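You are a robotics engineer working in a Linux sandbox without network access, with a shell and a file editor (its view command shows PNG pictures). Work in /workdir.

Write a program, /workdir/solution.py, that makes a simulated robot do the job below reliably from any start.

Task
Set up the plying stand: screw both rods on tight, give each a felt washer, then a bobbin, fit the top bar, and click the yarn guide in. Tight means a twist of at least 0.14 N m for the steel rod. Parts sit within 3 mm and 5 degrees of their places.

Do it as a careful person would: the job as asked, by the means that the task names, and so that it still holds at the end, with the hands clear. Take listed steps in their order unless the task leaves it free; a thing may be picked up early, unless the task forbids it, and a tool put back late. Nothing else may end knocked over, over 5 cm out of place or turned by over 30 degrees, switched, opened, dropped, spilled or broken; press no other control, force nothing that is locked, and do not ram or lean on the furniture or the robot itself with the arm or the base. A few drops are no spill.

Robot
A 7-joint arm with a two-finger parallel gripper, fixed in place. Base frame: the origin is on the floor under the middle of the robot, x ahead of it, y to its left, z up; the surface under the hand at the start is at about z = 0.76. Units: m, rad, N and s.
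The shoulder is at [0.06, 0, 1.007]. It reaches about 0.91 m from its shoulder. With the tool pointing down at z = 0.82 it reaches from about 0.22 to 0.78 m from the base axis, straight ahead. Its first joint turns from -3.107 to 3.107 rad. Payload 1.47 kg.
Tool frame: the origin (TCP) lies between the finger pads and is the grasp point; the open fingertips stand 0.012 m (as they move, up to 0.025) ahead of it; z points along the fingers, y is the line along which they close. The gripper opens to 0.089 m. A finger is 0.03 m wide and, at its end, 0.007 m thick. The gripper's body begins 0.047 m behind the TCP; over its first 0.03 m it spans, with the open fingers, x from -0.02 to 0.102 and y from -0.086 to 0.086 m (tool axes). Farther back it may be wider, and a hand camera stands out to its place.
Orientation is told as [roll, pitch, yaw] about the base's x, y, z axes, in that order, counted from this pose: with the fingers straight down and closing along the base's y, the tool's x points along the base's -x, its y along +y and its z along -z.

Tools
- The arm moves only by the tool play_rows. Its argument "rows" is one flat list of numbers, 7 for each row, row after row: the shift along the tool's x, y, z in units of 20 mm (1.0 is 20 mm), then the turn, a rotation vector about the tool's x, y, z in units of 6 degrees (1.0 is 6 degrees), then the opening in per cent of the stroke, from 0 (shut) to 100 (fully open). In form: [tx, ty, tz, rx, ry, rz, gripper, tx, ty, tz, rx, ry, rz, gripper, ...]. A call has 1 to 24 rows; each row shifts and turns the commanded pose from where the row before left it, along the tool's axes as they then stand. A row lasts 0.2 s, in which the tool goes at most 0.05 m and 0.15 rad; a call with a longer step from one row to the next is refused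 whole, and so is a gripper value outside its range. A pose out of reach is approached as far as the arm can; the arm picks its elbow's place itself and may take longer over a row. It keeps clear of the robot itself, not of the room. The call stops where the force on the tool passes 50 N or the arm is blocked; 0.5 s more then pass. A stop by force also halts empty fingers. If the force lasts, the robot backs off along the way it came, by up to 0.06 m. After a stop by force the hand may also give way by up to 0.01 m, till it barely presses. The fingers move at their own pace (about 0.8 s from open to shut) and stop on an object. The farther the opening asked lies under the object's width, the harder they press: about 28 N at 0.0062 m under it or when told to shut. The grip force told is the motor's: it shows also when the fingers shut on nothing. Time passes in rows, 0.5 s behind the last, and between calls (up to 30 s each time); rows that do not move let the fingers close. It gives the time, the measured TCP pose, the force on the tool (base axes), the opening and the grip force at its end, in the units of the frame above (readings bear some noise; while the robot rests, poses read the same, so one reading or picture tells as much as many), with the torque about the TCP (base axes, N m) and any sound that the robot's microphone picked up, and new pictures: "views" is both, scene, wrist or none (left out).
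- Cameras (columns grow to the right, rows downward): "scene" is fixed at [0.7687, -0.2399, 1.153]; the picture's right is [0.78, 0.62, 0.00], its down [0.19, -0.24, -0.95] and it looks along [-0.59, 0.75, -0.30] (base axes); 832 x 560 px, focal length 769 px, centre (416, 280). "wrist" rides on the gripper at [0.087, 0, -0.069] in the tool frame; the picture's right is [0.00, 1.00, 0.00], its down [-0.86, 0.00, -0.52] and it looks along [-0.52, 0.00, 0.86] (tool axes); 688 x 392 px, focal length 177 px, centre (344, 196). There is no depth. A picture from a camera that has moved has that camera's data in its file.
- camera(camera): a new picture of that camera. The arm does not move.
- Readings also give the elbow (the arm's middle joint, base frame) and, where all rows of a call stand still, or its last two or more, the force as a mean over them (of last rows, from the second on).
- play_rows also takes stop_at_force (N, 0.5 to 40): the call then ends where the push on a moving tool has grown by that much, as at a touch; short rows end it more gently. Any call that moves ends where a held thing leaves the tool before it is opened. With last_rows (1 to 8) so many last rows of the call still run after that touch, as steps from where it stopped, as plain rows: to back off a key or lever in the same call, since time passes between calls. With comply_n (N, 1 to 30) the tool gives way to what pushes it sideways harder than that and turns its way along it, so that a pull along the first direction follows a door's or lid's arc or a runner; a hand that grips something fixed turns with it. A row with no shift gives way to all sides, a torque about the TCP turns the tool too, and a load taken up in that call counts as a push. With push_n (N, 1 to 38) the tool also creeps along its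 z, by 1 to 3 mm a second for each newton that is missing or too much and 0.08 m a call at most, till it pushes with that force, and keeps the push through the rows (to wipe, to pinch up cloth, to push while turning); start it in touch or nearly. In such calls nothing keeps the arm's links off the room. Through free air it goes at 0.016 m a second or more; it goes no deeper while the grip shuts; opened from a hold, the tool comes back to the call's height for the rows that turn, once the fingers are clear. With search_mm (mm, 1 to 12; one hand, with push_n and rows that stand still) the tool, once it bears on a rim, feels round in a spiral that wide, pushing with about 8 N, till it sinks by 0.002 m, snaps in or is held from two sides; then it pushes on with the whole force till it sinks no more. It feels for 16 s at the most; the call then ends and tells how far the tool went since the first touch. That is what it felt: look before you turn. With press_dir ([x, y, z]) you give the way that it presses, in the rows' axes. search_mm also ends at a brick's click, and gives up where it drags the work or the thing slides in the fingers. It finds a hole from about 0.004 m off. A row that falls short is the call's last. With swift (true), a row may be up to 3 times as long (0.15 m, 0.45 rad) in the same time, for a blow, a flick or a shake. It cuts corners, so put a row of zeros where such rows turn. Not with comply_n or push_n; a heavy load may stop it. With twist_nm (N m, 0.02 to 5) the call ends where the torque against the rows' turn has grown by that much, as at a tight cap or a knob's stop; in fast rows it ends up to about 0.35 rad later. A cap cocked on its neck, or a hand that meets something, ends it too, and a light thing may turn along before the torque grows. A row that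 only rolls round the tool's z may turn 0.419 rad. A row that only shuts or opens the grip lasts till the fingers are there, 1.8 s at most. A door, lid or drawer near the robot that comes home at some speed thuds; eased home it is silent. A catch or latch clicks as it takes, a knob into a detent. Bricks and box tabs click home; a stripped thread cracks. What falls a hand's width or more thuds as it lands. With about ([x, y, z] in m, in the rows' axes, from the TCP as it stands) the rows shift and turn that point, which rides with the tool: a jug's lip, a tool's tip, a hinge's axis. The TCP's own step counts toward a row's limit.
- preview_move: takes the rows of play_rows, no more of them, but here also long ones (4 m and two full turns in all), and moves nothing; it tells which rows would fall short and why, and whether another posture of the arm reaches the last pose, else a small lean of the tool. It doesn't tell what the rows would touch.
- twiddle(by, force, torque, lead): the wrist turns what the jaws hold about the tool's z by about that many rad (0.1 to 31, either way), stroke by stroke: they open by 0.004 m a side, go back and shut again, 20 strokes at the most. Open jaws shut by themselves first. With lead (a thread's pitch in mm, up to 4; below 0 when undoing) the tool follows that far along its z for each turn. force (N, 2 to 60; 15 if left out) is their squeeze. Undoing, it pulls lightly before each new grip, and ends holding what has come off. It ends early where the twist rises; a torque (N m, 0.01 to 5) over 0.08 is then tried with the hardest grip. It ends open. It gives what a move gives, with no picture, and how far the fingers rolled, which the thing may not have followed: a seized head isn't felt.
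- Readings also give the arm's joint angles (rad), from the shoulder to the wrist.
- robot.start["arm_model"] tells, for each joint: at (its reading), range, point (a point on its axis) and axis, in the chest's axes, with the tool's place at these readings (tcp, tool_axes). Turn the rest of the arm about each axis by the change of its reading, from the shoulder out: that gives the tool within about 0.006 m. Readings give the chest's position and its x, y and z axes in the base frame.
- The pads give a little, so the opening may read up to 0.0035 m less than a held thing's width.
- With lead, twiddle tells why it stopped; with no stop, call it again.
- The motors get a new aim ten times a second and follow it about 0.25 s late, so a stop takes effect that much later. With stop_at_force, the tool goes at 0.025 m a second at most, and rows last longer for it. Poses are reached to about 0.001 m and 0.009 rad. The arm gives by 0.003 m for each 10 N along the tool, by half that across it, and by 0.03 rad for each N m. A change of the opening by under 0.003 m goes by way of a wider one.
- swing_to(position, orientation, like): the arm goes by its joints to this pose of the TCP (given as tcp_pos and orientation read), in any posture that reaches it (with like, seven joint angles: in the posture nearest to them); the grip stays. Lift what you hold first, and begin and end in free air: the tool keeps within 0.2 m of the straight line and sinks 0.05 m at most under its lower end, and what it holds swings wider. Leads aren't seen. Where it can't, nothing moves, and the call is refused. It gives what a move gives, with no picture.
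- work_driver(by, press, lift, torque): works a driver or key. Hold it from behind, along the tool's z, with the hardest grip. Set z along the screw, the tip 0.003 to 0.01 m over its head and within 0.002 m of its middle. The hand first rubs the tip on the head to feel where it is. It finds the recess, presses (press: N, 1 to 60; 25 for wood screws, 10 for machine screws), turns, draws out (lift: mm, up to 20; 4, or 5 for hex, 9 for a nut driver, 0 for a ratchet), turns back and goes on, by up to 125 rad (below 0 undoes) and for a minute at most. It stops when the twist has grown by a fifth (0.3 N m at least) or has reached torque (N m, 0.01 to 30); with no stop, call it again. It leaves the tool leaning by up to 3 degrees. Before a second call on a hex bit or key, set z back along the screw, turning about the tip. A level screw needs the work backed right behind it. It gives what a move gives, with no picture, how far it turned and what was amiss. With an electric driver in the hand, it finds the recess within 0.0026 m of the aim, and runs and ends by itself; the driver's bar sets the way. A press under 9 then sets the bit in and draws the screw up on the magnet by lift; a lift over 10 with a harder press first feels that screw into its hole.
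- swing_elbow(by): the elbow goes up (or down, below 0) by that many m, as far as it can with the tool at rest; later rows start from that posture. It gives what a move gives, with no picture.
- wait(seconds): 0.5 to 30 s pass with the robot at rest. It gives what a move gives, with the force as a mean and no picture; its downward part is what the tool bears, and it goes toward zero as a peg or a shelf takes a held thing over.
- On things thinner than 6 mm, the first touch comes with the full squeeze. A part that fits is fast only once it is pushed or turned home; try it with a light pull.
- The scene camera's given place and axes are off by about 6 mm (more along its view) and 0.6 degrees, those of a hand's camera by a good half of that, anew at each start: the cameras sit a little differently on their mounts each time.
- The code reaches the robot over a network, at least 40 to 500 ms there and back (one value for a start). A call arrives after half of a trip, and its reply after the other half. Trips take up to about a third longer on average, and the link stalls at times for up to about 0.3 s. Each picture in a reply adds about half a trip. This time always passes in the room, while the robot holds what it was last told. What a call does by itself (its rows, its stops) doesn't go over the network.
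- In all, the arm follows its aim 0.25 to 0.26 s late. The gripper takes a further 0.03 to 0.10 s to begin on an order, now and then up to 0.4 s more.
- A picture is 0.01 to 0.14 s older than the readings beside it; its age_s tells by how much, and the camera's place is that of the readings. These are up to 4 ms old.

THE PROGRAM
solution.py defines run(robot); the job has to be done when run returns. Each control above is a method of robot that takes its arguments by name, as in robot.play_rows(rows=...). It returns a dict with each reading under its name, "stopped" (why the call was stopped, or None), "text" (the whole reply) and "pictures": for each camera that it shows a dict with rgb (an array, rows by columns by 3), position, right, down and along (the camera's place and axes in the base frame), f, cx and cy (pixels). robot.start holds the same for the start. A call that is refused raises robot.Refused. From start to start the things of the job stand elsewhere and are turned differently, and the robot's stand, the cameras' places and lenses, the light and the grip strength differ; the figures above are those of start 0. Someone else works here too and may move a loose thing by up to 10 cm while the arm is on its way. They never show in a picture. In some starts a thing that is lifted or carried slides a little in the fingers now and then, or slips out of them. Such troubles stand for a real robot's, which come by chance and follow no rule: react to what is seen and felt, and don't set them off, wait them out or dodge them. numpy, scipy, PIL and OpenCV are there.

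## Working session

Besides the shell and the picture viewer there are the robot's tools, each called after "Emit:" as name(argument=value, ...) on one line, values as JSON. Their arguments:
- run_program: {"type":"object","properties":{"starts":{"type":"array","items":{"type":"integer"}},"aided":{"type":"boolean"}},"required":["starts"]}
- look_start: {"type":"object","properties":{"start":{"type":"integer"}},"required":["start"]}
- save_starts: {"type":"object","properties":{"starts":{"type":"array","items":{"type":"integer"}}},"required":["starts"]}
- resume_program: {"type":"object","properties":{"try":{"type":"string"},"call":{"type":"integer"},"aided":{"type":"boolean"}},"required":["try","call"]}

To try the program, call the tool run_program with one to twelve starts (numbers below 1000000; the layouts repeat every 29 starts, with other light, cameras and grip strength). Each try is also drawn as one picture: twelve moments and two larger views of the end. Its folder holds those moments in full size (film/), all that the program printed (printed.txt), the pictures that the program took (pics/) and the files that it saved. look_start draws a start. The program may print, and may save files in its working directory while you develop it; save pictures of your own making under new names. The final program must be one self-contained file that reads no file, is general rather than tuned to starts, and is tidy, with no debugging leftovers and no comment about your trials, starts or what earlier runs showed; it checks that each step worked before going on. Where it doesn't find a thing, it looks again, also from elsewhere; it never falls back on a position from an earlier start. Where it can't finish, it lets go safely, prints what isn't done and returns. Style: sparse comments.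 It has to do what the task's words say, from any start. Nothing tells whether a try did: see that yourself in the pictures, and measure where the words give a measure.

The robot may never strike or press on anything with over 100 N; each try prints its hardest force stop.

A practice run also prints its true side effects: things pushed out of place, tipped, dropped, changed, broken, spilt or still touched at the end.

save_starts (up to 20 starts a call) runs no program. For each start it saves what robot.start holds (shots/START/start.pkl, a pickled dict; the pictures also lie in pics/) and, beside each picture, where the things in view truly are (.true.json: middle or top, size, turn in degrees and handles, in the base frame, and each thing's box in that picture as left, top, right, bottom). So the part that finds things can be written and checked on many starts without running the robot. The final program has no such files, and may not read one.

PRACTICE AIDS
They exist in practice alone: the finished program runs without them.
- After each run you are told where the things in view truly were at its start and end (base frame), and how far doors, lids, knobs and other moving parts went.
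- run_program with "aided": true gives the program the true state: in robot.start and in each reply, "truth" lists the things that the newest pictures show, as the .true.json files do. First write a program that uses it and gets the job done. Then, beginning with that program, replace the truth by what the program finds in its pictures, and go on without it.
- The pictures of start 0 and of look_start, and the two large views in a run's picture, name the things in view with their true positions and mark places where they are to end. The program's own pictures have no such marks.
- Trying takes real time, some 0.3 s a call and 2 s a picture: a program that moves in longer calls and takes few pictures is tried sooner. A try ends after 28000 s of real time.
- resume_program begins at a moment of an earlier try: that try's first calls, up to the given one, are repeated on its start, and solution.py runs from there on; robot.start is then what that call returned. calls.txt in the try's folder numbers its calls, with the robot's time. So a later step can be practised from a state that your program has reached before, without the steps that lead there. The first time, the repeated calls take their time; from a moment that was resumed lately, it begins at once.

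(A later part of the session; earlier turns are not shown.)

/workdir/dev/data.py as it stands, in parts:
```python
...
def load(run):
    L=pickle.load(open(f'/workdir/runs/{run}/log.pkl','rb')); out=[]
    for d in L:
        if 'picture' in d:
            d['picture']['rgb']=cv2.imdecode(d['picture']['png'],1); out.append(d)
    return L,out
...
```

Emit:
run_program(starts=[175,176,177,179,181,183,186,188,190,193], aided=true)

```text
start 175: the program ran to its end; ended at 505 s after 248 calls; force stops 0; side effects: ply rod1 was dropped, not set down; ply bobbin2 was dropped, not set down; picture: runs/025_start175/film.png
truly, at the start (base frame, m): plying stand base middle [0.352, 0.306, 0.779], turned 126.0 degrees; felt washer middle [0.519, 0.227, 0.789], turned -50.0 degrees; plying bobbin middle [0.483, 0.403, 0.81], turned -9.0 degrees; felt washer middle [0.564, 0.174, 0.789], turned -50.0 degrees; plying bobbin middle [0.27, 0.464, 0.81], turned -12.0 degrees; top bar middle [0.367, 0.573, 0.767], turned 125.0 degrees; steel rod middle [0.568, 0.262, 0.856], turned -50.0 degrees; steel rod middle [0.607, 0.217, 0.856], turned -50.0 degrees; yarn guide middle [0.496, 0.162, 0.81], turned -50.0 degrees
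truly, at the end (base frame, m): plying stand base middle [0.352, 0.306, 0.779], turned 126.0 degrees; felt washer middle [0.484, 0.257, 0.763], turned -64.0 degrees; plying bobbin middle [0.483, 0.403, 0.81], turned -9.0 degrees; felt washer middle [0.564, 0.174, 0.789], turned -49.0 degrees; plying bobbin middle [0.269, 0.465, 0.81], turned 151.0 degrees; top bar middle [0.367, 0.573, 0.767], turned 125.0 degrees; steel rod middle [0.456, 0.375, 0.769], turned -105.0 degrees; steel rod middle [0.606, 0.217, 0.856], turned -49.0 degrees; yarn guide middle [0.381, 0.327, 0.821], turned -106.0 degrees; parts board middle [0.541, 0.2, 0.775], turned -49.0 degrees; ball winder crank middle [0.693, 0.311, 0.823], turned to 0.0 degrees (shut 0.0, open 360.0)
truly, parts that move: ball winder crank turns from 0 (shut) to 360 (open) degrees: 0 at the start, 0 to 0 on the way, 0 at the end; ball winder chuck turns from 0 (shut) to 360 (open) degrees: 0 at the start, 0 to 0 on the way, 0 at the end; ball winder guide arm turns from 0 (shut) to 75 (open) degrees: 0 at the start, 0 to 0 on the way, 0 at the end
the yarn guide the guide slipped out of the fingers
found   [0.414 0.29  0.835]
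the yarn guide done
a rod the rod slipped out of the fingers
found   [0.568 0.262 0.856]
a rod the rod slipped out of the fingers
found lying askew [0.458 0.376 0.773]
LAY OUT
a rod no way to take the rod to its place
a felt washer the washer slipped out of the fingers
found   [0.484 0.256 0.763]
a felt washer done
a bobbin the bobbin slipped out of the fingers
found lying  [0.249 0.464 0.789]
a bobbin the bobbin slipped out of the fingers
found lying  [0.25  0.424 0.789]
a bobbin done

start 176: the program ran to its end; ended at 490 s after 273 calls; force stops 0; side effects: none; picture: runs/025_start176/film.png
truly, at the start (base frame, m): plying stand base middle [0.335, 0.431, 0.779], turned -32.0 degrees; felt washer middle [0.457, 0.31, 0.789], turned -50.0 degrees; plying bobbin middle [0.361, 0.656, 0.81], turned 22.0 degrees; felt washer middle [0.502, 0.258, 0.789], turned -50.0 degrees; plying bobbin middle [0.412, 0.574, 0.81], turned 135.0 degrees; top bar middle [0.159, 0.582, 0.767], turned 103.0 degrees; steel rod middle [0.506, 0.346, 0.856], turned -50.0 degrees; steel rod middle [0.545, 0.3, 0.856], turned -50.0 degrees; yarn guide middle [0.433, 0.245, 0.81], turned -50.0 degrees; parts board middle [0.479, 0.284, 0.775], turned -50.0 degrees; ball winder crank middle [0.657, 0.417, 0.823], turned to 0.0 degrees (shut 0.0, open 360.0)
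truly, at the end (base frame, m): plying stand base middle [0.335, 0.429, 0.779], turned -33.0 degrees; felt washer middle [0.459, 0.364, 0.779], turned 146.0 degrees; plying bobbin middle [0.361, 0.656, 0.81], turned 22.0 degrees; felt washer middle [0.5, 0.257, 0.789], turned -50.0 degrees; plying bobbin middle [0.384, 0.416, 0.862], turned 123.0 degrees; top bar middle [0.159, 0.582, 0.767], turned 103.0 degrees; steel rod middle [0.385, 0.416, 0.874], turned 10.0 degrees; steel rod middle [0.544, 0.299, 0.856], turned -50.0 degrees; yarn guide middle [0.315, 0.399, 0.821], turned -75.0 degrees; parts board middle [0.478, 0.284, 0.775], turned -50.0 degrees; ball winder crank middle [0.657, 0.417, 0.823], turned to 0.0 degrees (shut 0.0, open 360.0)
truly, parts that move: ball winder crank turns from 0 (shut) to 360 (open) degrees: 0 at the start, 0 to 0 on the way, 0 at the end; ball winder chuck turns from 0 (shut) to 360 (open) degrees: 0 at the start, 0 to 0 on the way, 0 at the end; ball winder guide arm turns from 0 (shut) to 75 (open) degrees: 0 at the start, 0 to 0 on the way, 0 at the end
the yarn guide the guide slipped out of the fingers
found lying askew [0.269 0.42  0.799]
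the yarn guide done
a rod the rod slipped out of the fingers
found   [0.416 0.399 0.867]
a rod done
a felt washer the washer slipped out of the fingers
lost the washer is nowhere to be seen
a bobbin the bobbin slipped out of the fingers
found lying  [0.425 0.594 0.789]
a bobbin the bobbin slipped out of the fingers
found   [0.407 0.574 0.81 ]
a bobbin done

start 177: the program ran to its end; ended at 437 s after 180 calls; force stops 0; side effects: none; picture: runs/025_start177/film.png
truly, at the start (base frame, m): plying stand base middle [0.489, 0.523, 0.779], turned 58.0 degrees; felt washer middle [0.542, 0.38, 0.789], turned -39.0 degrees; plying bobbin middle [0.194, 0.586, 0.81], turned -77.0 degrees; felt washer middle [0.595, 0.337, 0.789], turned -39.0 degrees; plying bobbin middle [0.301, 0.52, 0.81], turned 160.0 degrees; top bar middle [0.226, 0.804, 0.767], turned 56.0 degrees; steel rod middle [0.583, 0.424, 0.856], turned -39.0 degrees; steel rod middle [0.629, 0.386, 0.856], turned -39.0 degrees; yarn guide middle [0.53, 0.312, 0.81], turned -39.0 degrees; parts board middle [0.568, 0.359, 0.775], turned -39.0 degrees
truly, at the end (base frame, m): plying stand base middle [0.489, 0.523, 0.779], turned 58.0 degrees; felt washer middle [0.541, 0.463, 0.775], turned 25.0 degrees; plying bobbin middle [0.194, 0.586, 0.81], turned -77.0 degrees; felt washer middle [0.595, 0.337, 0.789], turned -39.0 degrees; plying bobbin middle [0.502, 0.573, 0.862], turned 95.0 degrees; top bar middle [0.226, 0.804, 0.767], turned 56.0 degrees; steel rod middle [0.502, 0.574, 0.874], turned -65.0 degrees; steel rod middle [0.629, 0.386, 0.856], turned -39.0 degrees; yarn guide middle [0.533, 0.472, 0.769], turned 147.0 degrees; parts board middle [0.568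, 0.358, 0.775], turned -39.0 degrees
truly, parts that move: ball winder crank turns from 0 (shut) to 360 (open) degrees: 0 at the start, 0 to 0 on the way, 0 at the end; ball winder chuck turns from 0 (shut) to 360 (open) degrees: 0 at the start, 0 to 0 on the way, 0 at the end; ball winder guide arm turns from 0 (shut) to 75 (open) degrees: 0 at the start, 0 to 0 on the way, 0 at the end
the yarn guide the guide slipped out of the fingers
found lying  [0.534 0.472 0.769]
LAY OUT
the yarn guide no way to take the guide to its place
found lying  [0.534 0.472 0.769]
LAY OUT
the yarn guide no way to take the guide to its place
a rod the rod slipped out of the fingers
a rod done
a felt washer the washer slipped out of the fingers
found  askew [0.538 0.465 0.77 ]
a felt washer no way to take the washer to its place
found  askew [0.538 0.465 0.77 ]
a felt washer no way to take the washer to its place
a bobbin the bobbin has been moved
found   [0.345 0.58  0.81 ]
a bobbin the bobbin slipped out of the fingers
found   [0.387 0.58  0.81 ]
a bobbin done

start 179: the program ran to its end; ended at 569 s after 293 calls; force stops 0; side effects: none; picture: runs/025_start179/film.png
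truly, at the start (base frame, m): plying stand base middle [0.427, 0.444, 0.779], turned 121.0 degrees; felt washer middle [0.471, 0.276, 0.789], turned -47.0 degrees; plying bobbin middle [0.187, 0.69, 0.81], turned 6.0 degrees; felt washer middle [0.518, 0.225, 0.789], turned -47.0 degrees; plying bobbin middle [0.297, 0.574, 0.81], turned -78.0 degrees; top bar middle [0.259, 0.416, 0.767], turned 112.0 degrees; steel rod middle [0.518, 0.313, 0.856], turned -47.0 degrees; steel rod middle [0.559, 0.27, 0.856], turned -47.0 degrees; yarn guide middle [0.451, 0.21, 0.81], turned -47.0 degrees
truly, at the end (base frame, m): plying stand base middle [0.422, 0.443, 0.779], turned 122.0 degrees; felt washer middle [0.382, 0.477, 0.815], turned -155.0 degrees; plying bobbin middle [0.187, 0.69, 0.81], turned 6.0 degrees; felt washer middle [0.517, 0.223, 0.789], turned -46.0 degrees; plying bobbin middle [0.382, 0.476, 0.868], turned -72.0 degrees; top bar middle [0.259, 0.416, 0.767], turned 112.0 degrees; steel rod middle [0.382, 0.477, 0.874], turned 73.0 degrees; steel rod middle [0.558, 0.267, 0.856], turned -46.0 degrees; yarn guide middle [0.452, 0.462, 0.821], turned 143.0 degrees; parts board middle [0.494, 0.248, 0.775], turned -47.0 degrees
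truly, parts that move: ball winder crank turns from 0 (shut) to 360 (open) degrees: 0 at the start, 0 to 0 on the way, 0 at the end; ball winder chuck turns from 0 (shut) to 360 (open) degrees: 0 at the start, 0 to 0 on the way, 0 at the end; ball winder guide arm turns from 0 (shut) to 75 (open) degrees: 0 at the start, 0 to 0 on the way, 0 at the end
the yarn guide the guide slipped out of the fingers
found lying  [0.479 0.43  0.798]
the yarn guide done
a rod the rod slipped out of the fingers
a rod done
a felt washer the washer slipped out of the fingers
found  askew [0.471 0.28  0.789]
a felt washer done
a bobbin the bobbin slipped out of the fingers
found lying  [0.27  0.646 0.789]
a bobbin the bobbin does not sit down
a bobbin the bobbin does not sit down
a bobbin the bobbin does not sit down
a bobbin the bobbin does not sit down
a bobbin the bobbin does not sit down
a bobbin the bobbin does not sit down

start 181: the program ran to its end; ended at 594 s after 289 calls; force stops 0; side effects: none; picture: runs/025_start181/film.png
truly, at the start (base frame, m): plying stand base middle [0.405, 0.324, 0.779], turned 142.0 degrees; felt washer middle [0.551, 0.179, 0.789], turned -39.0 degrees; plying bobbin middle [0.252, 0.409, 0.81], turned 14.0 degrees; felt washer middle [0.605, 0.136, 0.789], turned -39.0 degrees; plying bobbin middle [0.289, 0.577, 0.81], turned -7.0 degrees; top bar middle [0.447, 0.519, 0.767], turned 168.0 degrees; steel rod middle [0.592, 0.223, 0.856], turned -39.0 degrees; steel rod middle [0.639, 0.186, 0.856], turned -39.0 degrees; yarn guide middle [0.541, 0.111, 0.81], turned -39.0 degrees; parts board middle [0.578, 0.158, 0.775], turned -39.0 degrees; ball winder core middle [0.474, 0.644, 0.807], turned -45.0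 degrees; ball winder crank middle [0.728, 0.276, 0.823], turned to 0.0 degrees (shut 0.0, open 360.0); ball winder core middle [0.573, 0.63, 0.807], turned -45.0 degrees
truly, at the end (base frame, m): plying stand base middle [0.405, 0.325, 0.779], turned 142.0 degrees; felt washer middle [0.489, 0.253, 0.778], turned 35.0 degrees; plying bobbin middle [0.356, 0.343, 0.862], turned 56.0 degrees; felt washer middle [0.605, 0.136, 0.789], turned -38.0 degrees; plying bobbin middle [0.289, 0.577, 0.81], turned -7.0 degrees; top bar middle [0.447, 0.519, 0.767], turned 168.0 degrees; steel rod middle [0.356, 0.343, 0.874], turned -153.0 degrees; steel rod middle [0.639, 0.186, 0.856], turned -38.0 degrees; yarn guide middle [0.427, 0.353, 0.822], turned 165.0 degrees; parts board middle [0.578, 0.157, 0.775], turned -38.0 degrees; ball winder crank middle [0.728, 0.276, 0.823], turned to 0.0 degrees (shut 0.0, open 360.0)
truly, parts that move: ball winder crank turns from 0 (shut) to 360 (open) degrees: 0 at the start, 0 to 0 on the way, 0 at the end; ball winder chuck turns from 0 (shut) to 360 (open) degrees: 0 at the start, 0 to 0 on the way, 0 at the end; ball winder guide arm turns from 0 (shut) to 75 (open) degrees: 0 at the start, 0 to 0 on the way, 0 at the end
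the yarn guide the guide slipped out of the fingers
found   [0.519 0.192 0.806]
the yarn guide done
a rod the rod slipped out of the fingers
found lying askew [0.256 0.362 0.777]
LAY OUT
a rod done
a felt washer the washer slipped out of the fingers
found  askew [0.483 0.257 0.768]
a felt washer no way to take the washer to its place
found  askew [0.483 0.257 0.768]
a felt washer no way to take the washer to its place
a bobbin the bobbin slipped out of the fingers
found lying  [0.256 0.423 0.789]
LAY OUT
a bobbin the bobbin has been moved
found   [0.273 0.484 0.81 ]
a bobbin done

start 183: the program ran to its end; ended at 906 s after 459 calls; force stops 0; side effects: none; picture: runs/025_start183/film.png
truly, at the start (base frame, m): plying stand base middle [0.389, 0.458, 0.779], turned 28.0 degrees; felt washer middle [0.504, 0.204, 0.789], turned -51.0 degrees; plying bobbin middle [0.204, 0.393, 0.81], turned 92.0 degrees; felt washer middle [0.548, 0.151, 0.789], turned -51.0 degrees; plying bobbin middle [0.319, 0.281, 0.81], turned 7.0 degrees; top bar middle [0.131, 0.545, 0.767], turned -42.0 degrees; steel rod middle [0.553, 0.239, 0.856], turned -51.0 degrees; steel rod middle [0.591, 0.192, 0.856], turned -51.0 degrees; yarn guide middle [0.479, 0.14, 0.81], turned -51.0 degrees; parts board middle [0.526, 0.178, 0.775], turned -51.0 degrees; ball winder crank middle [0.693, 0.311, 0.823], turned to 0.0 degrees (shut 0.0, open 360.0)
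truly, at the end (base frame, m): plying stand base middle [0.388, 0.459, 0.779], turned 29.0 degrees; felt washer middle [0.423, 0.497, 0.815], turned -112.0 degrees; plying bobbin middle [0.424, 0.496, 0.868], turned 26.0 degrees; felt washer middle [0.548, 0.151, 0.789], turned -51.0 degrees; plying bobbin middle [0.259, 0.354, 0.81], turned 97.0 degrees; top bar middle [0.131, 0.545, 0.767], turned -42.0 degrees; steel rod middle [0.424, 0.497, 0.874], turned 114.0 degrees; steel rod middle [0.591, 0.192, 0.856], turned -51.0 degrees; yarn guide middle [0.406, 0.427, 0.821], turned -135.0 degrees; parts board middle [0.526, 0.178, 0.775], turned -51.0 degrees; ball winder crank middle [0.693, 0.311, 0.823], turned to 0.0 degrees (shut 0.0, open 360.0)
truly, parts that move: ball winder crank turns from 0 (shut) to 360 (open) degrees: 0 at the start, 0 to 0 on the way, 0 at the end; ball winder chuck turns from 0 (shut) to 360 (open) degrees: 0 at the start, 0 to 0 on the way, 0 at the end; ball winder guide arm turns from 0 (shut) to 75 (open) degrees: 0 at the start, 0 to 0 on the way, 0 at the end
the yarn guide the guide slipped out of the fingers
found lying askew [0.452 0.339 0.771]
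the yarn guide done
a rod the rod slipped out of the fingers
found lying askew [0.486 0.35  0.769]
LAY OUT
a rod the hand met something near the rod
found lying askew [0.484 0.35  0.765]
LAY OUT
a rod the hand met something near the rod
found lying askew [0.484 0.352 0.762]
LAY OUT
a rod the hand met something near the rod
found lying askew [0.483 0.351 0.761]
LAY OUT
a rod done
a felt washer the washer slipped out of the fingers
found  askew [0.468 0.416 0.765]
a felt washer the fingers missed the washer
found  askew [0.469 0.417 0.763]
a felt washer the fingers missed the washer
found  askew [0.467 0.417 0.764]
a felt washer the fingers missed the washer
found  askew [0.468 0.419 0.763]
a felt washer the fingers missed the washer
found   [0.473 0.421 0.763]
a felt washer the fingers missed the washer
found   [0.473 0.422 0.763]
a felt washer done
a bobbin the bobbin slipped out of the fingers
found   [0.203 0.393 0.81 ]
a bobbin the bobbin has been moved
found   [0.218 0.419 0.81 ]
a bobbin the bobbin does not sit down
a bobbin the bobbin does not sit down
a bobbin the bobbin does not sit down
a bobbin the bobbin does not sit down
a bobbin the bobbin does not sit down

start 186: the program ran to its end; ended at 489 s after 233 calls; force stops 0; side effects: none; picture: runs/025_start186/film.png
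truly, at the start (base frame, m): plying stand base middle [0.489, 0.41, 0.779], turned 39.0 degrees; felt washer middle [0.58, 0.309, 0.789], turned -46.0 degrees; plying bobbin middle [0.364, 0.523, 0.81], turned -37.0 degrees; felt washer middle [0.628, 0.259, 0.789], turned -46.0 degrees; plying bobbin middle [0.283, 0.636, 0.81], turned 72.0 degrees; top bar middle [0.199, 0.557, 0.767], turned 165.0 degrees; steel rod middle [0.627, 0.347, 0.856], turned -46.0 degrees; steel rod middle [0.668, 0.304, 0.856], turned -46.0 degrees; yarn guide middle [0.561, 0.242, 0.81], turned -46.0 degrees; parts board middle [0.604, 0.284, 0.775], turned -46.0 degrees
truly, at the end (base frame, m): plying stand base middle [0.489, 0.409, 0.779], turned 39.0 degrees; felt washer middle [0.555, 0.37, 0.779], turned -98.0 degrees; plying bobbin middle [0.375, 0.512, 0.81], turned 124.0 degrees; felt washer middle [0.628, 0.259, 0.789], turned -46.0 degrees; plying bobbin middle [0.283, 0.636, 0.81], turned 72.0 degrees; top bar middle [0.199, 0.557, 0.767], turned 165.0 degrees; steel rod middle [0.695, 0.412, 0.783], turned -49.0 degrees; steel rod middle [0.668, 0.304, 0.856], turned -46.0 degrees; yarn guide middle [0.512, 0.382, 0.821], turned 141.0 degrees; parts board middle [0.604, 0.284, 0.775], turned -46.0 degrees
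truly, parts that move: ball winder crank turns from 0 (shut) to 360 (open) degrees: 0 at the start, 0 to 0 on the way, 0 at the end; ball winder chuck turns from 0 (shut) to 360 (open) degrees: 0 at the start, 0 to 0 on the way, 0 at the end; ball winder guide arm turns from 0 (shut) to 75 (open) degrees: 0 at the start, 0 to 0 on the way, 0 at the end
the yarn guide the guide slipped out of the fingers
found   [0.548 0.289 0.824]
the yarn guide done
a rod the rod slipped out of the fingers
found lying askew [0.698 0.413 0.785]
LAY OUT
a rod no way to take the rod to its place
found lying askew [0.698 0.413 0.785]
LAY OUT
a rod no way to take the rod to its place
a felt washer the washer slipped out of the fingers
found  askew [0.568 0.351 0.765]
a felt washer the washer slipped out of the fingers
lost the washer is nowhere to be seen
a bobbin the bobbin slipped out of the fingers
found lying  [0.436 0.565 0.789]
a bobbin the bobbin slipped out of the fingers
found   [0.376 0.513 0.81 ]
a bobbin done

start 188: the program ran to its end; ended at 420 s after 224 calls; force stops 0; side effects: none; picture: runs/025_start188/film.png
truly, at the start (base frame, m): plying stand base middle [0.431, 0.299, 0.779], turned 52.0 degrees; felt washer middle [0.53, 0.208, 0.789], turned -28.0 degrees; plying bobbin middle [0.295, 0.356, 0.81], turned -39.0 degrees; felt washer middle [0.591, 0.176, 0.789], turned -28.0 degrees; plying bobbin middle [0.331, 0.509, 0.81], turned -25.0 degrees; top bar middle [0.182, 0.447, 0.767], turned 172.0 degrees; steel rod middle [0.562, 0.259, 0.856], turned -28.0 degrees; steel rod middle [0.615, 0.231, 0.856], turned -28.0 degrees; yarn guide middle [0.532, 0.139, 0.81], turned -28.0 degrees
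truly, at the end (base frame, m): plying stand base middle [0.431, 0.299, 0.779], turned 52.0 degrees; felt washer middle [0.51, 0.203, 0.797], turned -93.0 degrees; plying bobbin middle [0.387, 0.27, 0.862], turned 169.0 degrees; felt washer middle [0.591, 0.176, 0.789], turned -28.0 degrees; plying bobbin middle [0.331, 0.509, 0.81], turned -25.0 degrees; top bar middle [0.182, 0.447, 0.767], turned 172.0 degrees; steel rod middle [0.387, 0.27, 0.874], turned -99.0 degrees; steel rod middle [0.615, 0.231, 0.856], turned -28.0 degrees; yarn guide middle [0.459, 0.277, 0.821], turned -125.0 degrees; parts board middle [0.56, 0.192, 0.775], turned -28.0 degrees; ball winder crank middle [0.728, 0.276, 0.823], turned to 0.0 degrees (shut 0.0, open 360.0)
truly, parts that move: ball winder crank turns from 0 (shut) to 360 (open) degrees: 0 at the start, 0 to 0 on the way, 0 at the end; ball winder chuck turns from 0 (shut) to 360 (open) degrees: 0 at the start, 0 to 0 on the way, 0 at the end; ball winder guide arm turns from 0 (shut) to 75 (open) degrees: 0 at the start, 0 to 0 on the way, 0 at the end
the yarn guide the guide slipped out of the fingers
found lying askew [0.456 0.202 0.774]
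the yarn guide done
a rod the rod slipped out of the fingers
found lying  [0.464 0.34  0.798]
a rod done
a felt washer the washer is not where it was
lost the washer is nowhere to be seen
a bobbin the bobbin slipped out of the fingers
found   [0.333 0.326 0.81 ]
a bobbin done

start 190: the program ran to its end; ended at 577 s after 315 calls; force stops 0; side effects: none; picture: runs/025_start190/film.png
truly, at the start (base frame, m): plying stand base middle [0.498, 0.377, 0.779], turned -108.0 degrees; felt washer middle [0.611, 0.258, 0.789], turned -52.0 degrees; plying bobbin middle [0.192, 0.576, 0.81], turned -131.0 degrees; felt washer middle [0.653, 0.204, 0.789], turned -52.0 degrees; plying bobbin middle [0.375, 0.526, 0.81], turned 148.0 degrees; top bar middle [0.282, 0.358, 0.767], turned -44.0 degrees; steel rod middle [0.661, 0.291, 0.856], turned -52.0 degrees; steel rod middle [0.698, 0.244, 0.856], turned -52.0 degrees; yarn guide middle [0.584, 0.194, 0.81], turned -52.0 degrees; parts board middle [0.632, 0.231, 0.775], turned -52.0 degrees
truly, at the end (base frame, m): plying stand base middle [0.498, 0.377, 0.779], turned -108.0 degrees; felt washer middle [0.528, 0.421, 0.815], turned -67.0 degrees; plying bobbin middle [0.528, 0.42, 0.868], turned 96.0 degrees; felt washer middle [0.653, 0.204, 0.789], turned -52.0 degrees; plying bobbin middle [0.375, 0.526, 0.81], turned 148.0 degrees; top bar middle [0.282, 0.358, 0.767], turned -44.0 degrees; steel rod middle [0.529, 0.42, 0.874], turned -99.0 degrees; steel rod middle [0.698, 0.244, 0.856], turned -52.0 degrees; yarn guide middle [0.464, 0.389, 0.821], turned -175.0 degrees; parts board middle [0.632, 0.231, 0.775], turned -52.0 degrees
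truly, parts that move: ball winder crank turns from 0 (shut) to 360 (open) degrees: 0 at the start, 0 to 0 on the way, 0 at the end; ball winder chuck turns from 0 (shut) to 360 (open) degrees: 0 at the start, 0 to 0 on the way, 0 at the end; ball winder guide arm turns from 0 (shut) to 75 (open) degrees: 0 at the start, 0 to 0 on the way, 0 at the end
the yarn guide the guide slipped out of the fingers
found lying askew [0.572 0.304 0.77 ]
the yarn guide done
a rod the rod slipped out of the fingers
a rod done
a felt washer the washer slipped out of the fingers
found   [0.583 0.33  0.763]
a felt washer done
a bobbin the bobbin slipped out of the fingers
found lying askew [0.175 0.711 0.788]
a bobbin the bobbin does not sit down
a bobbin the bobbin does not sit down
a bobbin the bobbin does not sit down
a bobbin the bobbin does not sit down
a bobbin the bobbin does not sit down
a bobbin the bobbin does not sit down

start 193: the program ran to its end; ended at 526 s after 300 calls; force stops 0; side effects: none; picture: runs/025_start193/film.png
truly, at the start (base frame, m): plying stand base middle [0.454, 0.497, 0.779], turned 105.0 degrees; felt washer middle [0.543, 0.257, 0.789], turned -53.0 degrees; plying bobbin middle [0.359, 0.318, 0.81], turned -2.0 degrees; felt washer middle [0.585, 0.202, 0.789], turned -53.0 degrees; plying bobbin middle [0.254, 0.42, 0.81], turned 81.0 degrees; top bar middle [0.313, 0.643, 0.767], turned -39.0 degrees; steel rod middle [0.594, 0.289, 0.856], turned -53.0 degrees; steel rod middle [0.63, 0.241, 0.856], turned -53.0 degrees; yarn guide middle [0.516, 0.194, 0.81], turned -53.0 degrees
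truly, at the end (base frame, m): plying stand base middle [0.453, 0.497, 0.779], turned 105.0 degrees; felt washer middle [0.466, 0.473, 0.808], turned 77.0 degrees; plying bobbin middle [0.424, 0.541, 0.862], turned -57.0 degrees; felt washer middle [0.584, 0.202, 0.789], turned -53.0 degrees; plying bobbin middle [0.254, 0.42, 0.81], turned 81.0 degrees; top bar middle [0.313, 0.643, 0.767], turned -39.0 degrees; steel rod middle [0.424, 0.541, 0.874], turned -84.0 degrees; steel rod middle [0.63, 0.241, 0.856], turned -53.0 degrees; yarn guide middle [0.487, 0.506, 0.821], turned 107.0 degrees; parts board middle [0.564, 0.23, 0.775], turned -53.0 degrees; ball winder crank middle [0.728, 0.347, 0.823], turned to 0.0 degrees (shut 0.0, open 360.0)
truly, parts that move: ball winder crank turns from 0 (shut) to 360 (open) degrees: 0 at the start, 0 to 0 on the way, 0 at the end; ball winder chuck turns from 0 (shut) to 360 (open) degrees: 0 at the start, 0 to 0 on the way, 0 at the end; ball winder guide arm turns from 0 (shut) to 75 (open) degrees: 0 at the start, 0 to 0 on the way, 0 at the end
the yarn guide the guide slipped out of the fingers
found lying askew [0.44  0.474 0.799]
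the yarn guide done
a rod the rod slipped out of the fingers
found lying askew [0.382 0.455 0.781]
LAY OUT
a rod the hand met something near the rod
found lying askew [0.381 0.451 0.78 ]
a rod no free way for the hand
found lying askew [0.381 0.451 0.78 ]
a rod no free way for the hand
found lying askew [0.381 0.451 0.78 ]
LAY OUT
a rod done
a felt washer the washer slipped out of the fingers
lost the washer is nowhere to be seen
a bobbin the bobbin slipped out of the fingers
found   [0.41  0.456 0.839]
a bobbin done
```

```bash
cd /workdir; grep -h "Trouble\|Giving\|Not done" runs/01[6-9]*/printed.txt runs/02[0-4]*/printed.txt | sort | uniq -c | sort -rn | head -30; ls -d runs/01[6-9]* runs/02[0-4]* | wc -l; grep -n "##.*slipped" runs/025_start175/trace.txt
```

```text
      9 Trouble with the yarn guide: the guide does not go on.
      9 Trouble with a bobbin: no way to take the bobbin to its place.
      7 Trouble with the yarn guide: no way to take the guide to its place.
      7     raise Trouble(f"the {self.scene.held.kind} slipped out of the fingers")
      6 <run_path>.Trouble: the guide slipped out of the fingers
      5 Trouble with the yarn guide: the fingers missed the guide.
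      5 Trouble with a bobbin: the bobbin has been moved.
      4 Trouble with a bobbin: the bobbin slipped out of the fingers.
      4 Not done: the yarn guide
      2 Trouble with the yarn guide: the arm was stopped on its way.
      2 Trouble with the top bar: the bar slipped out of the fingers.
      2 Trouble with a felt washer: the washer does not go on.
      1 Trouble with the yarn guide: the guide has to be taken anew.
      1 Trouble with the yarn guide: the guide does not click.
      1 Trouble with the top bar: the hand did not get to its place.
      1 Trouble with the top bar: the bar is not where it was.
      1 Trouble with the top bar: the bar has been moved.
      1 Trouble with the top bar: the bar does not sit down.
      1 Trouble with a bobbin: the arm was stopped on its way.
      1 Trouble in leaving the work: it found no way there; nothing moved.
      1 Not done: the top bar, the yarn guide
      1 Not done: a bobbin, the top bar, the yarn guide
      1 Giving up: no free way for the hand.
      1 Giving up: it found no way there; nothing moved.
      1 <run_path>.Trouble: the rod slipped out of the fingers
74
26:   ## the yarn guide the guide slipped out of the fingers
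77:   ## a rod the rod slipped out of the fingers
112:   ## a rod the rod slipped out of the fingers
145:   ## a felt washer the washer slipped out of the fingers
206:   ## a bobbin the bobbin slipped out of the fingers
230:   ## a bobbin the bobbin slipped out of the fingers
```

```bash
cd /workdir; for n in $(grep -n "##.*\(rod\|bobbin\) slipped" runs/025_start175/trace.txt | cut -d: -f1); do sed -n "$((n-7)),$((n+5))p" runs/025_start175/trace.txt | cut -c1-230; echo ------; done
```

```text
57 reach_round>settle>swing t115 [0.5682, 0.2612, 0.9834] [0.002, -0.003, -1.445] F [0.3, -0.5, 0.5] 0.01 gap 0.0295 q 0.038 1.56 -1.211
58 descend>shift>p2 t119 [0.5677, 0.2635, 0.9071] [0.0, -0.003, -1.445] F [0.0, -0.6, -0.9] -0.01 gap 0.0295 q 0.045 1.7 -1.201
59 pick>reach_round>look camera
   ##    rod 0.45 [-0.2 -0.4 -0. ]
60 reach_round>shift>p2 t120 [0.5676, 0.2614, 0.906] [0.002, -0.003, -1.445] F [0.5, -0.1, -0.3] 0.01 gap 0.0295 q 0.044 1.709 -1.204
61 shut>grip>p2 t122 [0.5676, 0.2614, 0.9061] [0.002, -0.002, -1.445] F [0.8, 0.9, -1.1] 0.02 gap 0.0102 q 0.044 1.709 -1.204
62 pick>shift>p2 t123 [0.5679, 0.2618, 0.9379] [0.004, -0.002, -1.445] F [-0.3, 0.1, 2.7] -0.02 gap 0.0057 q 0.049 1.658 -1.206
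   ## a rod the rod slipped out of the fingers
63 let_go>travel>p2 t125 [0.5692, 0.2621, 1.1333] [0.0, -0.004, -1.445] F [0.2, -0.5, -1.8] 0.02 gap 0.0057 q 0.068 0.988 -1.204
64 let_go>travel>p2 t126 [0.5681, 0.2623, 0.9494] [0.005, -0.002, -1.445] F [-0.4, 1.0, -1.0] 0.02 gap 0.0057 q 0.082 1.637 -1.197
65 travel>settle>swing t127 [0.5679, 0.2609, 0.9459] [0.002, -0.003, -1.445] F [0.0, -0.1, -1.6] 0.01 gap 0.0057 q 0.082 1.642 -1.199
66 descend>shift>p2 t129 [0.5681, 0.2615, 0.9381] [0.002, -0.002, -1.445] F [0.4, 1.1, -0.9] 0.0 gap 0.0057 q 0.084 1.656 -1.197 stopped in row 4: the force on the tool changed by as much as was aske
67 descend>shift>p2 t130 [0.568, 0.2612, 0.9381] [0.002, -0.002, -1.445] F [0.3, -0.5, 0.9] -0.02 gap 0.0057 q 0.084 1.656 -1.197 stopped in row 2: the force on the tool changed by as much as was aske
------
87 fit_rod>pick>look camera
   ##    rodH 0.46 [ 0.3 -0.5  0.3] moved [-0.5  0.  -0.1]
88 present>travel>p2 t179 [0.568, 0.2629, 1.1054] [-0.004, -0.004, -1.447] F [0.1, 0.0, -1.9] -0.01 gap 0.0099 q -0.11 1.14 -1.239
89 present>travel>p2 t183 [0.3089, 0.3339, 0.9638] [0.004, -0.005, 0.235] F [-0.8, 0.3, 0.9] 0.01 gap 0.0219 q 0.164 2.241 -2.473 heard: thud
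90 travel>p2>rest t184 [0.3087, 0.3338, 0.9635] [0.004, -0.007, 0.236] F [-0.1, 0.4, 0.1] -0.03 gap 0.0219 q 0.164 2.243 -2.473
91 p2>grip>p2 t185 [0.3087, 0.3339, 0.9635] [0.004, -0.007, 0.236] F [0.3, 0.3, -0.2] -0.01 gap 0.0 q 0.164 2.243 -2.473
92 travel>settle>swing t186 [0.3091, 0.3364, 0.9623] [0.004, -0.007, 0.236] F [-0.8, -0.3, 0.2] 0.0 gap 0.0 q 0.166 2.238 -2.47
   ## a rod the rod slipped out of the fingers
93 let_go>grip>p2 t187 [0.309, 0.3365, 0.9619] [-0.005, -0.004, 0.236] F [0.2, 1.0, -0.4] -0.01 gap 0.0299 q 0.169 2.231 -2.464
94 survey>travel>p2 t189 [0.3086, 0.3365, 1.0063] [-0.005, -0.004, 0.236] F [-0.2, 0.8, 0.0] 0.02 gap 0.0299 q 0.166 2.135 -2.468
95 survey>travel>p2 t193 [0.2643, 0.4789, 1.1027] [-0.004, 0.352, -1.974] F [0.3, -0.5, 0.4] 0.01 gap 0.0299 q 0.421 1.916 -0.063
96 survey>travel>raise_elbow t194 [0.2639, 0.479, 1.1027] [-0.002, 0.353, -1.97] F [-0.3, -0.2, -0.5] -0.02 gap 0.0299 q 0.421 1.916 -0.066 out of reach, approached as far as the arm can: row 1
97 travel>settle>swing t195 [0.2621, 0.4792, 1.0998] [-0.004, 0.353, -1.97] F [0.0, 0.0, 0.8] 0.0 gap 0.0299 q 0.424 1.925 -0.063
------
163 <lambda>>pick>look camera
   ##    base 0.65 [ 0.1 -0.5 -0. ] bobbinH 0.69 [ 0.1 -1.2 -0.7] moved [-0.1 -0.1  0.1]
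164 present>travel>p2 t329 [0.2714, 0.4657, 1.0726] [0.002, -0.002, -1.562] F [0.6, -0.5, -0.4] 0.02 gap 0.0564 q 0.36 1.602 -0.401
165 present>travel>p2 t331 [0.3097, 0.3357, 1.075] [0.0, 0.011, -2.522] F [0.3, -0.5, -0.1] 0.01 gap 0.069 q 0.243 1.96 0.265 heard: thud
166 travel>p2>rest t332 [0.3096, 0.3357, 1.0749] [0.0, 0.011, -2.529] F [-0.1, -0.1, 0.4] 0.01 gap 0.069 q 0.244 1.96 0.274
167 p2>grip>p2 t334 [0.3096, 0.3357, 1.0749] [0.0, 0.011, -2.527] F [-0.6, 0.6, 0.0] 0.02 gap 0.0 q 0.244 1.96 0.274
168 travel>settle>swing t334 [0.31, 0.3374, 1.0735] [0.0, 0.011, -2.527] F [0.6, 0.0, 0.3] -0.01 gap 0.0 q 0.246 1.958 0.276
   ## a bobbin the bobbin slipped out of the fingers
169 let_go>grip>p2 t336 [0.3097, 0.3371, 1.0739] [0.005, 0.005, -2.529] F [0.0, -0.7, 0.1] -0.01 gap 0.0755 q 0.248 1.953 0.279
170 recover>survey>swing t339 [0.5205, 0.1961, 1.1001] [0.0, 0.351, -1.515] F [0.6, 0.5, 0.6] -0.02 gap 0.0755 q -0.175 1.712 -1.442
171 recover>survey camera
172 recover>survey>swing t341 [0.4448, 0.2709, 1.0999] [0.004, 0.351, -2.527] F [-0.4, 0.3, 0.2] 0.02 gap 0.0755 q 0.017 2.086 -0.003
173 recover>survey camera
------
183 pick>reach_round>look camera
   ##    base 0.00 [ 0.3 -0.4 -0. ] bobbin 0.44 [ 0.1 -0.4 -0.2]
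184 shut>grip>p2 t376 [0.2573, 0.4532, 0.7972] [0.0, 0.695, -0.931] F [0.4, -0.8, -0.5] 0.01 gap 0.0486 q -0.656 2.241 -2.325
185 pick>shift>p2 t377 [0.2578, 0.4524, 0.8275] [0.0, 0.693, -0.931] F [0.1, 0.0, -0.9] -0.01 gap 0.0486 q -0.679 2.255 -2.239
186 fit>pick>look camera
   ##    base 0.00 [ 0.3 -0.4 -0. ] bobbinH 0.56 [-0.2 -0.6 -0. ] moved [-0.   0.   0.6]
187 present>travel>p2 t380 [0.2581, 0.45, 1.0412] [0.002, 0.703, -0.935] F [-0.3, 0.0, -0.5] 0.01 gap 0.0 q -0.73 2.124 -1.597 stopped in row 6: the held thing left the tool; the commanded pose is 
   ## a bobbin the bobbin slipped out of the fingers
188 let_go>grip>p2 t382 [0.2582, 0.45, 1.0412] [0.002, 0.703, -0.935] F [-0.8, 0.2, 1.0] 0.01 gap 0.0705 q -0.73 2.124 -1.597
189 recover>survey>swing t384 [0.2627, 0.4796, 1.0995] [0.0, 0.353, -1.965] F [-0.3, 0.1, -0.6] 0.02 gap 0.0705 q -0.03 1.927 -0.003
190 recover>survey camera
191 recover>survey>swing t387 [0.5328, 0.335, 1.1004] [0.002, 0.345, -2.526] F [0.1, 0.1, 0.4] 0.01 gap 0.0705 q 0.012 1.689 0.002
192 recover>survey camera
------
```

```bash
cd /workdir; for r in 176 186; do n=$(grep -n "##.*bobbin slipped" runs/025_start$r/trace.txt | cut -d: -f1 | tail -1); sed -n "$((n-16)),$((n+2))p" runs/025_start$r/trace.txt | cut -c1-210; echo ------; done
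```

```text
   ##    base 0.65 [0.1 0.3 0. ] bobbinH 0.83 [-0.6 -0.1 -0.3] moved [-0.2 -0.   0. ]
223 present>settle>swing t401 [0.414, 0.5665, 0.8224] [0.007, 1.183, -1.068] F [-0.5, 0.4, -1.4] -0.02 gap 0.0488 q 0.291 1.58 -2.309
224 descend>shift>p2 t403 [0.4153, 0.5661, 0.8194] [0.003, 1.183, -1.072] F [-1.1, 1.9, 0.5] -0.02 gap 0.0488 q 0.291 1.574 -2.311 stopped in row 2: the force on the tool changed by as much as was aske
225 descend>shift>p2 t404 [0.4154, 0.5662, 0.8193] [0.0, 1.183, -1.073] F [-0.5, -0.4, 4.3] 0.02 gap 0.0488 q 0.291 1.571 -2.309
226 release>grip>p2 t405 [0.4153, 0.5662, 0.8194] [0.002, 1.183, -1.072] F [0.2, -0.3, -0.4] 0.01 gap 0.0695 q 0.291 1.573 -2.311
227 reach_round>travel>p2 t407 [0.4136, 0.5659, 0.9975] [-0.003, 1.18, -1.079] F [-0.7, -0.6, -0.8] -0.03 gap 0.0695 q 0.318 1.604 -1.997
228 reach_round>travel>p2 t410 [0.4095, 0.579, 0.9094] [0.002, 0.206, -1.237] F [0.6, 0.2, -1.4] 0.01 gap 0.0757 q -0.031 1.293 -1.019
229 travel>settle>swing t411 [0.4085, 0.5783, 0.9085] [0.002, 0.206, -1.246] F [1.6, -0.1, -1.5] 0.02 gap 0.0757 q -0.033 1.306 -1.011
230 pick>reach_round>look camera
   ##    base 0.70 [-1.1 -0.5  0. ] bobbin 0.92 [-0.6 -0.1 -0.3]
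231 reach_round>settle>swing t413 [0.4085, 0.5782, 0.9084] [0.002, 0.206, -1.246] F [-1.0, -0.2, 0.6] 0.0 gap 0.0757 q -0.033 1.306 -1.011
232 descend>shift>p2 t416 [0.4086, 0.5779, 0.855] [0.002, 0.206, -1.246] F [0.3, -0.6, -0.2] -0.03 gap 0.0757 q -0.017 1.374 -1.031
233 pick>reach_round>look camera
   ##    base 0.77 [-1.4 -0.5  0. ] bobbin 0.84 [-0.5 -0.2 -0.4]
234 shut>grip>p2 t418 [0.4089, 0.5776, 0.8555] [-0.003, 0.211, -1.246] F [0.8, 0.9, -0.9] 0.05 gap 0.0572 q -0.012 1.372 -1.037
235 pick>shift>p2 t420 [0.408, 0.5792, 0.8904] [-0.002, 0.211, -1.246] F [-0.8, 0.1, 0.1] -0.02 gap 0.0 q -0.01 1.33 -1.016 stopped in row 4: the held thing left the tool; the commanded pose is 
   ## a bobbin the bobbin slipped out of the fingers
236 let_go>grip>p2 t422 [0.4085, 0.5795, 0.8906] [0.005, 0.216, -1.245] F [-0.7, 0.5, -0.7] 0.0 gap 0.0754 q -0.009 1.34 -1.018
237 survey>travel>p2 t423 [0.4083, 0.5788, 1.0009] [0.002, 0.215, -1.246] F [-0.4, -0.1, -0.3] 0.02 gap 0.0754 q 0.003 1.096 -0.962
------
184 reach_round>travel>p2 t384 [0.315, 0.4299, 1.1001] [-0.002, 0.005, 2.957] F [0.6, -0.2, 0.3] -0.01 gap 0.0755 q 0.068 1.564 1.227
185 reach_round>travel>p2 t390 [0.4288, 0.5773, 0.8644] [-0.006, -0.178, -1.047] F [0.0, -0.3, 1.5] -0.02 gap 0.0699 q 0.127 0.709 -0.981
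186 travel>settle>swing t391 [0.4289, 0.5763, 0.8659] [0.002, -0.172, -1.051] F [-0.7, -0.6, 0.3] -0.01 gap 0.0699 q 0.129 0.752 -0.976
187 pick>reach_round>look camera
   ##    base 0.26 [0.8 0.4 0. ] bobbin 0.79 [ 0.7 -0.8 -0.2]
188 reach_round>settle>swing t393 [0.429, 0.5766, 0.8661] [0.002, -0.171, -1.04] F [0.1, -0.3, 0.1] -0.03 gap 0.0699 q 0.131 0.759 -0.984
189 descend>shift>p2 t396 [0.4289, 0.5755, 0.7952] [0.002, -0.173, -1.04] F [-0.9, -0.2, -0.2] 0.03 gap 0.0699 q 0.131 0.89 -0.953
190 pick>reach_round>look camera
   ##    base 0.16 [0.8 0.4 0. ] bobbin 0.81 [ 1.  -1.2 -0.2]
191 shut>grip>p2 t399 [0.429, 0.5758, 0.7955] [0.002, -0.171, -1.04] F [1.0, 0.7, -0.2] 0.01 gap 0.0483 q 0.131 0.888 -0.953
192 pick>shift>p2 t400 [0.4288, 0.5763, 0.826] [0.002, -0.171, -1.042] F [-0.2, -0.2, -1.1] -0.01 gap 0.0483 q 0.134 0.853 -0.963
193 fit>pick>look camera
   ##    base 0.09 [0.8 0.4 0. ] bobbinH 0.67 [ 1.3 -0.4 -0.2] moved [0.6 0.1 0.4]
194 present>travel>p2 t404 [0.3512, 0.4549, 1.0609] [0.002, -0.175, -1.04] F [0.4, 0.0, -0.4] -0.03 gap 0.0483 q 0.195 1.384 -0.986
195 present>travel>p2 t409 [0.3424, 0.4969, 1.0606] [-0.002, 0.609, -2.974] F [-0.3, 0.3, -0.1] -0.02 gap 0.0483 q 0.037 1.841 1.349
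196 present>travel>p2 t411 [0.3543, 0.5179, 1.0585] [0.012, 1.227, -2.957] F [-0.7, -0.2, 0.1] 0.01 gap 0.0 q 0.075 1.997 2.033 heard: thud stopped in row 7: the held thing left the tool; the commanded pose is 
   ## a bobbin the bobbin slipped out of the fingers
197 let_go>grip>p2 t412 [0.3552, 0.5178, 1.0602] [0.002, 1.229, -2.967] F [0.3, 0.1, 1.2] 0.0 gap 0.0695 q 0.075 1.995 2.033
198 recover>survey>swing t415 [0.1565, 0.511, 1.1] [0.001, 0.352, -1.759] F [0.0, -0.4, 0.4] -0.01 gap 0.0695 q 0.096 1.927 -0.009
------
```

```bash
cd /workdir; ls runs/025_start175; grep -l "dropped" -r runs --include=*.txt | head; cat > dev/falls.py <<'E'
import sys,pickle,glob,numpy as np
for d in sorted(sum([glob.glob(f'/workdir/runs/{p}*') for p in sys.argv[1:]],[])):
    try: L=pickle.load(open(d+'/log.pkl','rb'))
    except Exception: continue
    out=[]; prev=None
    for e in L:
        if 'tcp_pos' not in e: continue
        if prev is not None and e.get('opening')==0 and prev['finger_gap']>.003 and (e['finger_gap']>prev['finger_gap']+.008 or 'left the tool' in e['text']):
            out.append('%s w%.0f z%.3f>%.3f %s'%('REAL' if 'left the tool' in e['text'] else 'own',1000*prev['finger_gap'],prev['tcp_pos'][2],e['tcp_pos'][2],'thud'*('thud' in e['text'])))
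        prev=e
    if out: print(d[-12:],' | '.join(out))
E
python3 dev/falls.py 016 017 018 019 02
```

```text
calls.txt
film
film.png
log.pkl
pics
printed.txt
solution.py
trace.txt
/016_start34 REAL w57 z0.861>0.889 
/016_start38 REAL w19 z1.069>1.051 thud
/017_start58 own w19 z1.066>1.068 thud | own w10 z1.110>1.111 thud | own w37 z1.004>1.005 thud | REAL w58 z0.891>1.081 thud | own w22 z1.009>1.008 thud | own w10 z1.106>1.107 thud
/017_start59 own w19 z1.077>1.014 thud | own w10 z1.107>1.107 thud | own w58 z1.077>1.077 thud | own w22 z1.008>1.007 thud | own w10 z1.107>1.109 thud
/017_start62 own w19 z1.069>1.068 thud
/017_start63 own w19 z1.066>0.953 thud | own w10 z1.106>1.070 thud | own w37 z1.004>1.004 thud | own w57 z1.080>1.080 thud | own w22 z1.013>1.010 thud | own w10 z1.109>1.107 thud
/017_start65 own w19 z1.067>1.066 thud | own w10 z1.108>1.106 thud | own w38 z1.004>1.002 thud | own w58 z1.077>1.077 thud | own w22 z1.008>1.007 thud | own w10 z1.106>0.999 thud
/017_start67 own w19 z1.074>1.077 thud | own w10 z1.107>1.107 thud | own w38 z1.005>1.004 thud | own w57 z1.081>1.081 thud | own w10 z1.107>1.104 thud
/017_start72 own w19 z1.067>1.069 thud | own w10 z1.107>1.107 thud | REAL w57 z0.858>0.888 
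/017_start73 own w19 z1.065>0.994 thud | own w10 z1.108>1.017 thud | own w37 z1.004>1.000 thud | own w10 z1.105>1.109 thud
/017_start77 own w19 z1.074>1.075 thud | own w10 z1.108>1.110 thud | own w57 z1.077>1.080 thud | own w22 z1.008>1.008 thud | own w10 z1.108>1.107 thud
/017_start78 own w20 z1.065>1.064 thud | own w10 z1.108>1.107 thud | own w57 z1.078>1.079 thud | own w10 z1.109>0.961 thud
/019_start87 own w19 z1.065>0.913 thud
/019_start88 own w19 z1.067>0.912 thud | own w10 z1.107>0.961 thud | own w38 z1.004>1.003 thud | own w58 z1.075>1.071 thud
/019_start89 own w19 z1.069>0.910 thud | own w10 z1.105>0.961 thud | own w37 z1.003>1.000 thud | own w57 z1.074>1.078 
/019_start91 own w19 z1.068>0.913 thud | own w10 z1.106>0.960 thud | own w38 z1.003>1.000 thud | own w57 z1.074>1.073 thud
/019_start92 own w19 z1.065>0.911 thud | own w10 z1.108>1.108 thud | own w37 z1.004>1.001 thud | own w57 z0.886>1.075 thud
/019_start94 own w19 z1.067>1.066 thud | own w10 z1.106>0.962 thud | own w38 z1.005>0.998 thud | REAL w58 z0.883>1.075 thud | own w48 z1.040>0.856 thud
020_start143 REAL w58 z0.883>1.072 thud | REAL w19 z1.067>1.052 thud
023_start143 REAL w57 z0.888>0.893 
023_start145 REAL w57 z0.887>1.063  | REAL w22 z0.816>1.012 thud
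023_start149 REAL w22 z0.817>0.820 
024_start158 REAL w57 z0.886>1.076 thud
025_start175 own w19 z1.066>0.913 thud | own w10 z1.105>0.964 thud | own w38 z1.002>1.000 thud | own w56 z1.073>1.075 thud | REAL w49 z0.828>1.041 
025_start176 own w19 z1.067>0.909 thud | own w10 z1.107>1.108 thud | own w38 z1.003>1.007 thud | own w57 z1.075>1.078 thud | REAL w57 z0.856>0.890 
025_start177 own w19 z1.065>0.912 thud | own w10 z0.940>1.110 thud | own w38 z1.007>1.002 thud | own w56 z1.078>1.076 thud
025_start179 own w19 z1.067>0.910 thud | own w10 z1.111>0.960 thud | own w37 z1.006>1.005 thud | own w56 z1.072>1.073 thud
025_start181 own w19 z1.068>1.069 thud | own w10 z1.108>0.960 thud | own w38 z1.003>0.998 thud | own w57 z1.070>1.076 thud
025_start183 own w19 z1.067>0.912 thud | own w10 z1.106>1.110 thud | own w38 z1.004>1.002 thud | own w57 z1.075>1.077 thud
025_start186 own w19 z1.066>0.910 thud | own w10 z0.940>1.110  | own w37 z1.005>0.999 thud | REAL w38 z1.009>0.828  | own w57 z1.075>1.071 thud | REAL w48 z1.061>1.058 thud
025_start188 own w19 z1.064>0.914 thud | own w10 z1.110>0.963 thud | own w57 z1.072>1.073 thud
025_start190 own w19 z1.069>0.914 thud | own w10 z0.938>1.110 thud | own w38 z1.004>0.999 thud | own w58 z1.078>1.075 thud
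025_start193 own w19 z1.068>0.913 thud | own w10 z1.108>0.963 thud | own w38 z1.004>1.004 thud | own w58 z1.077>1.075 thud
```

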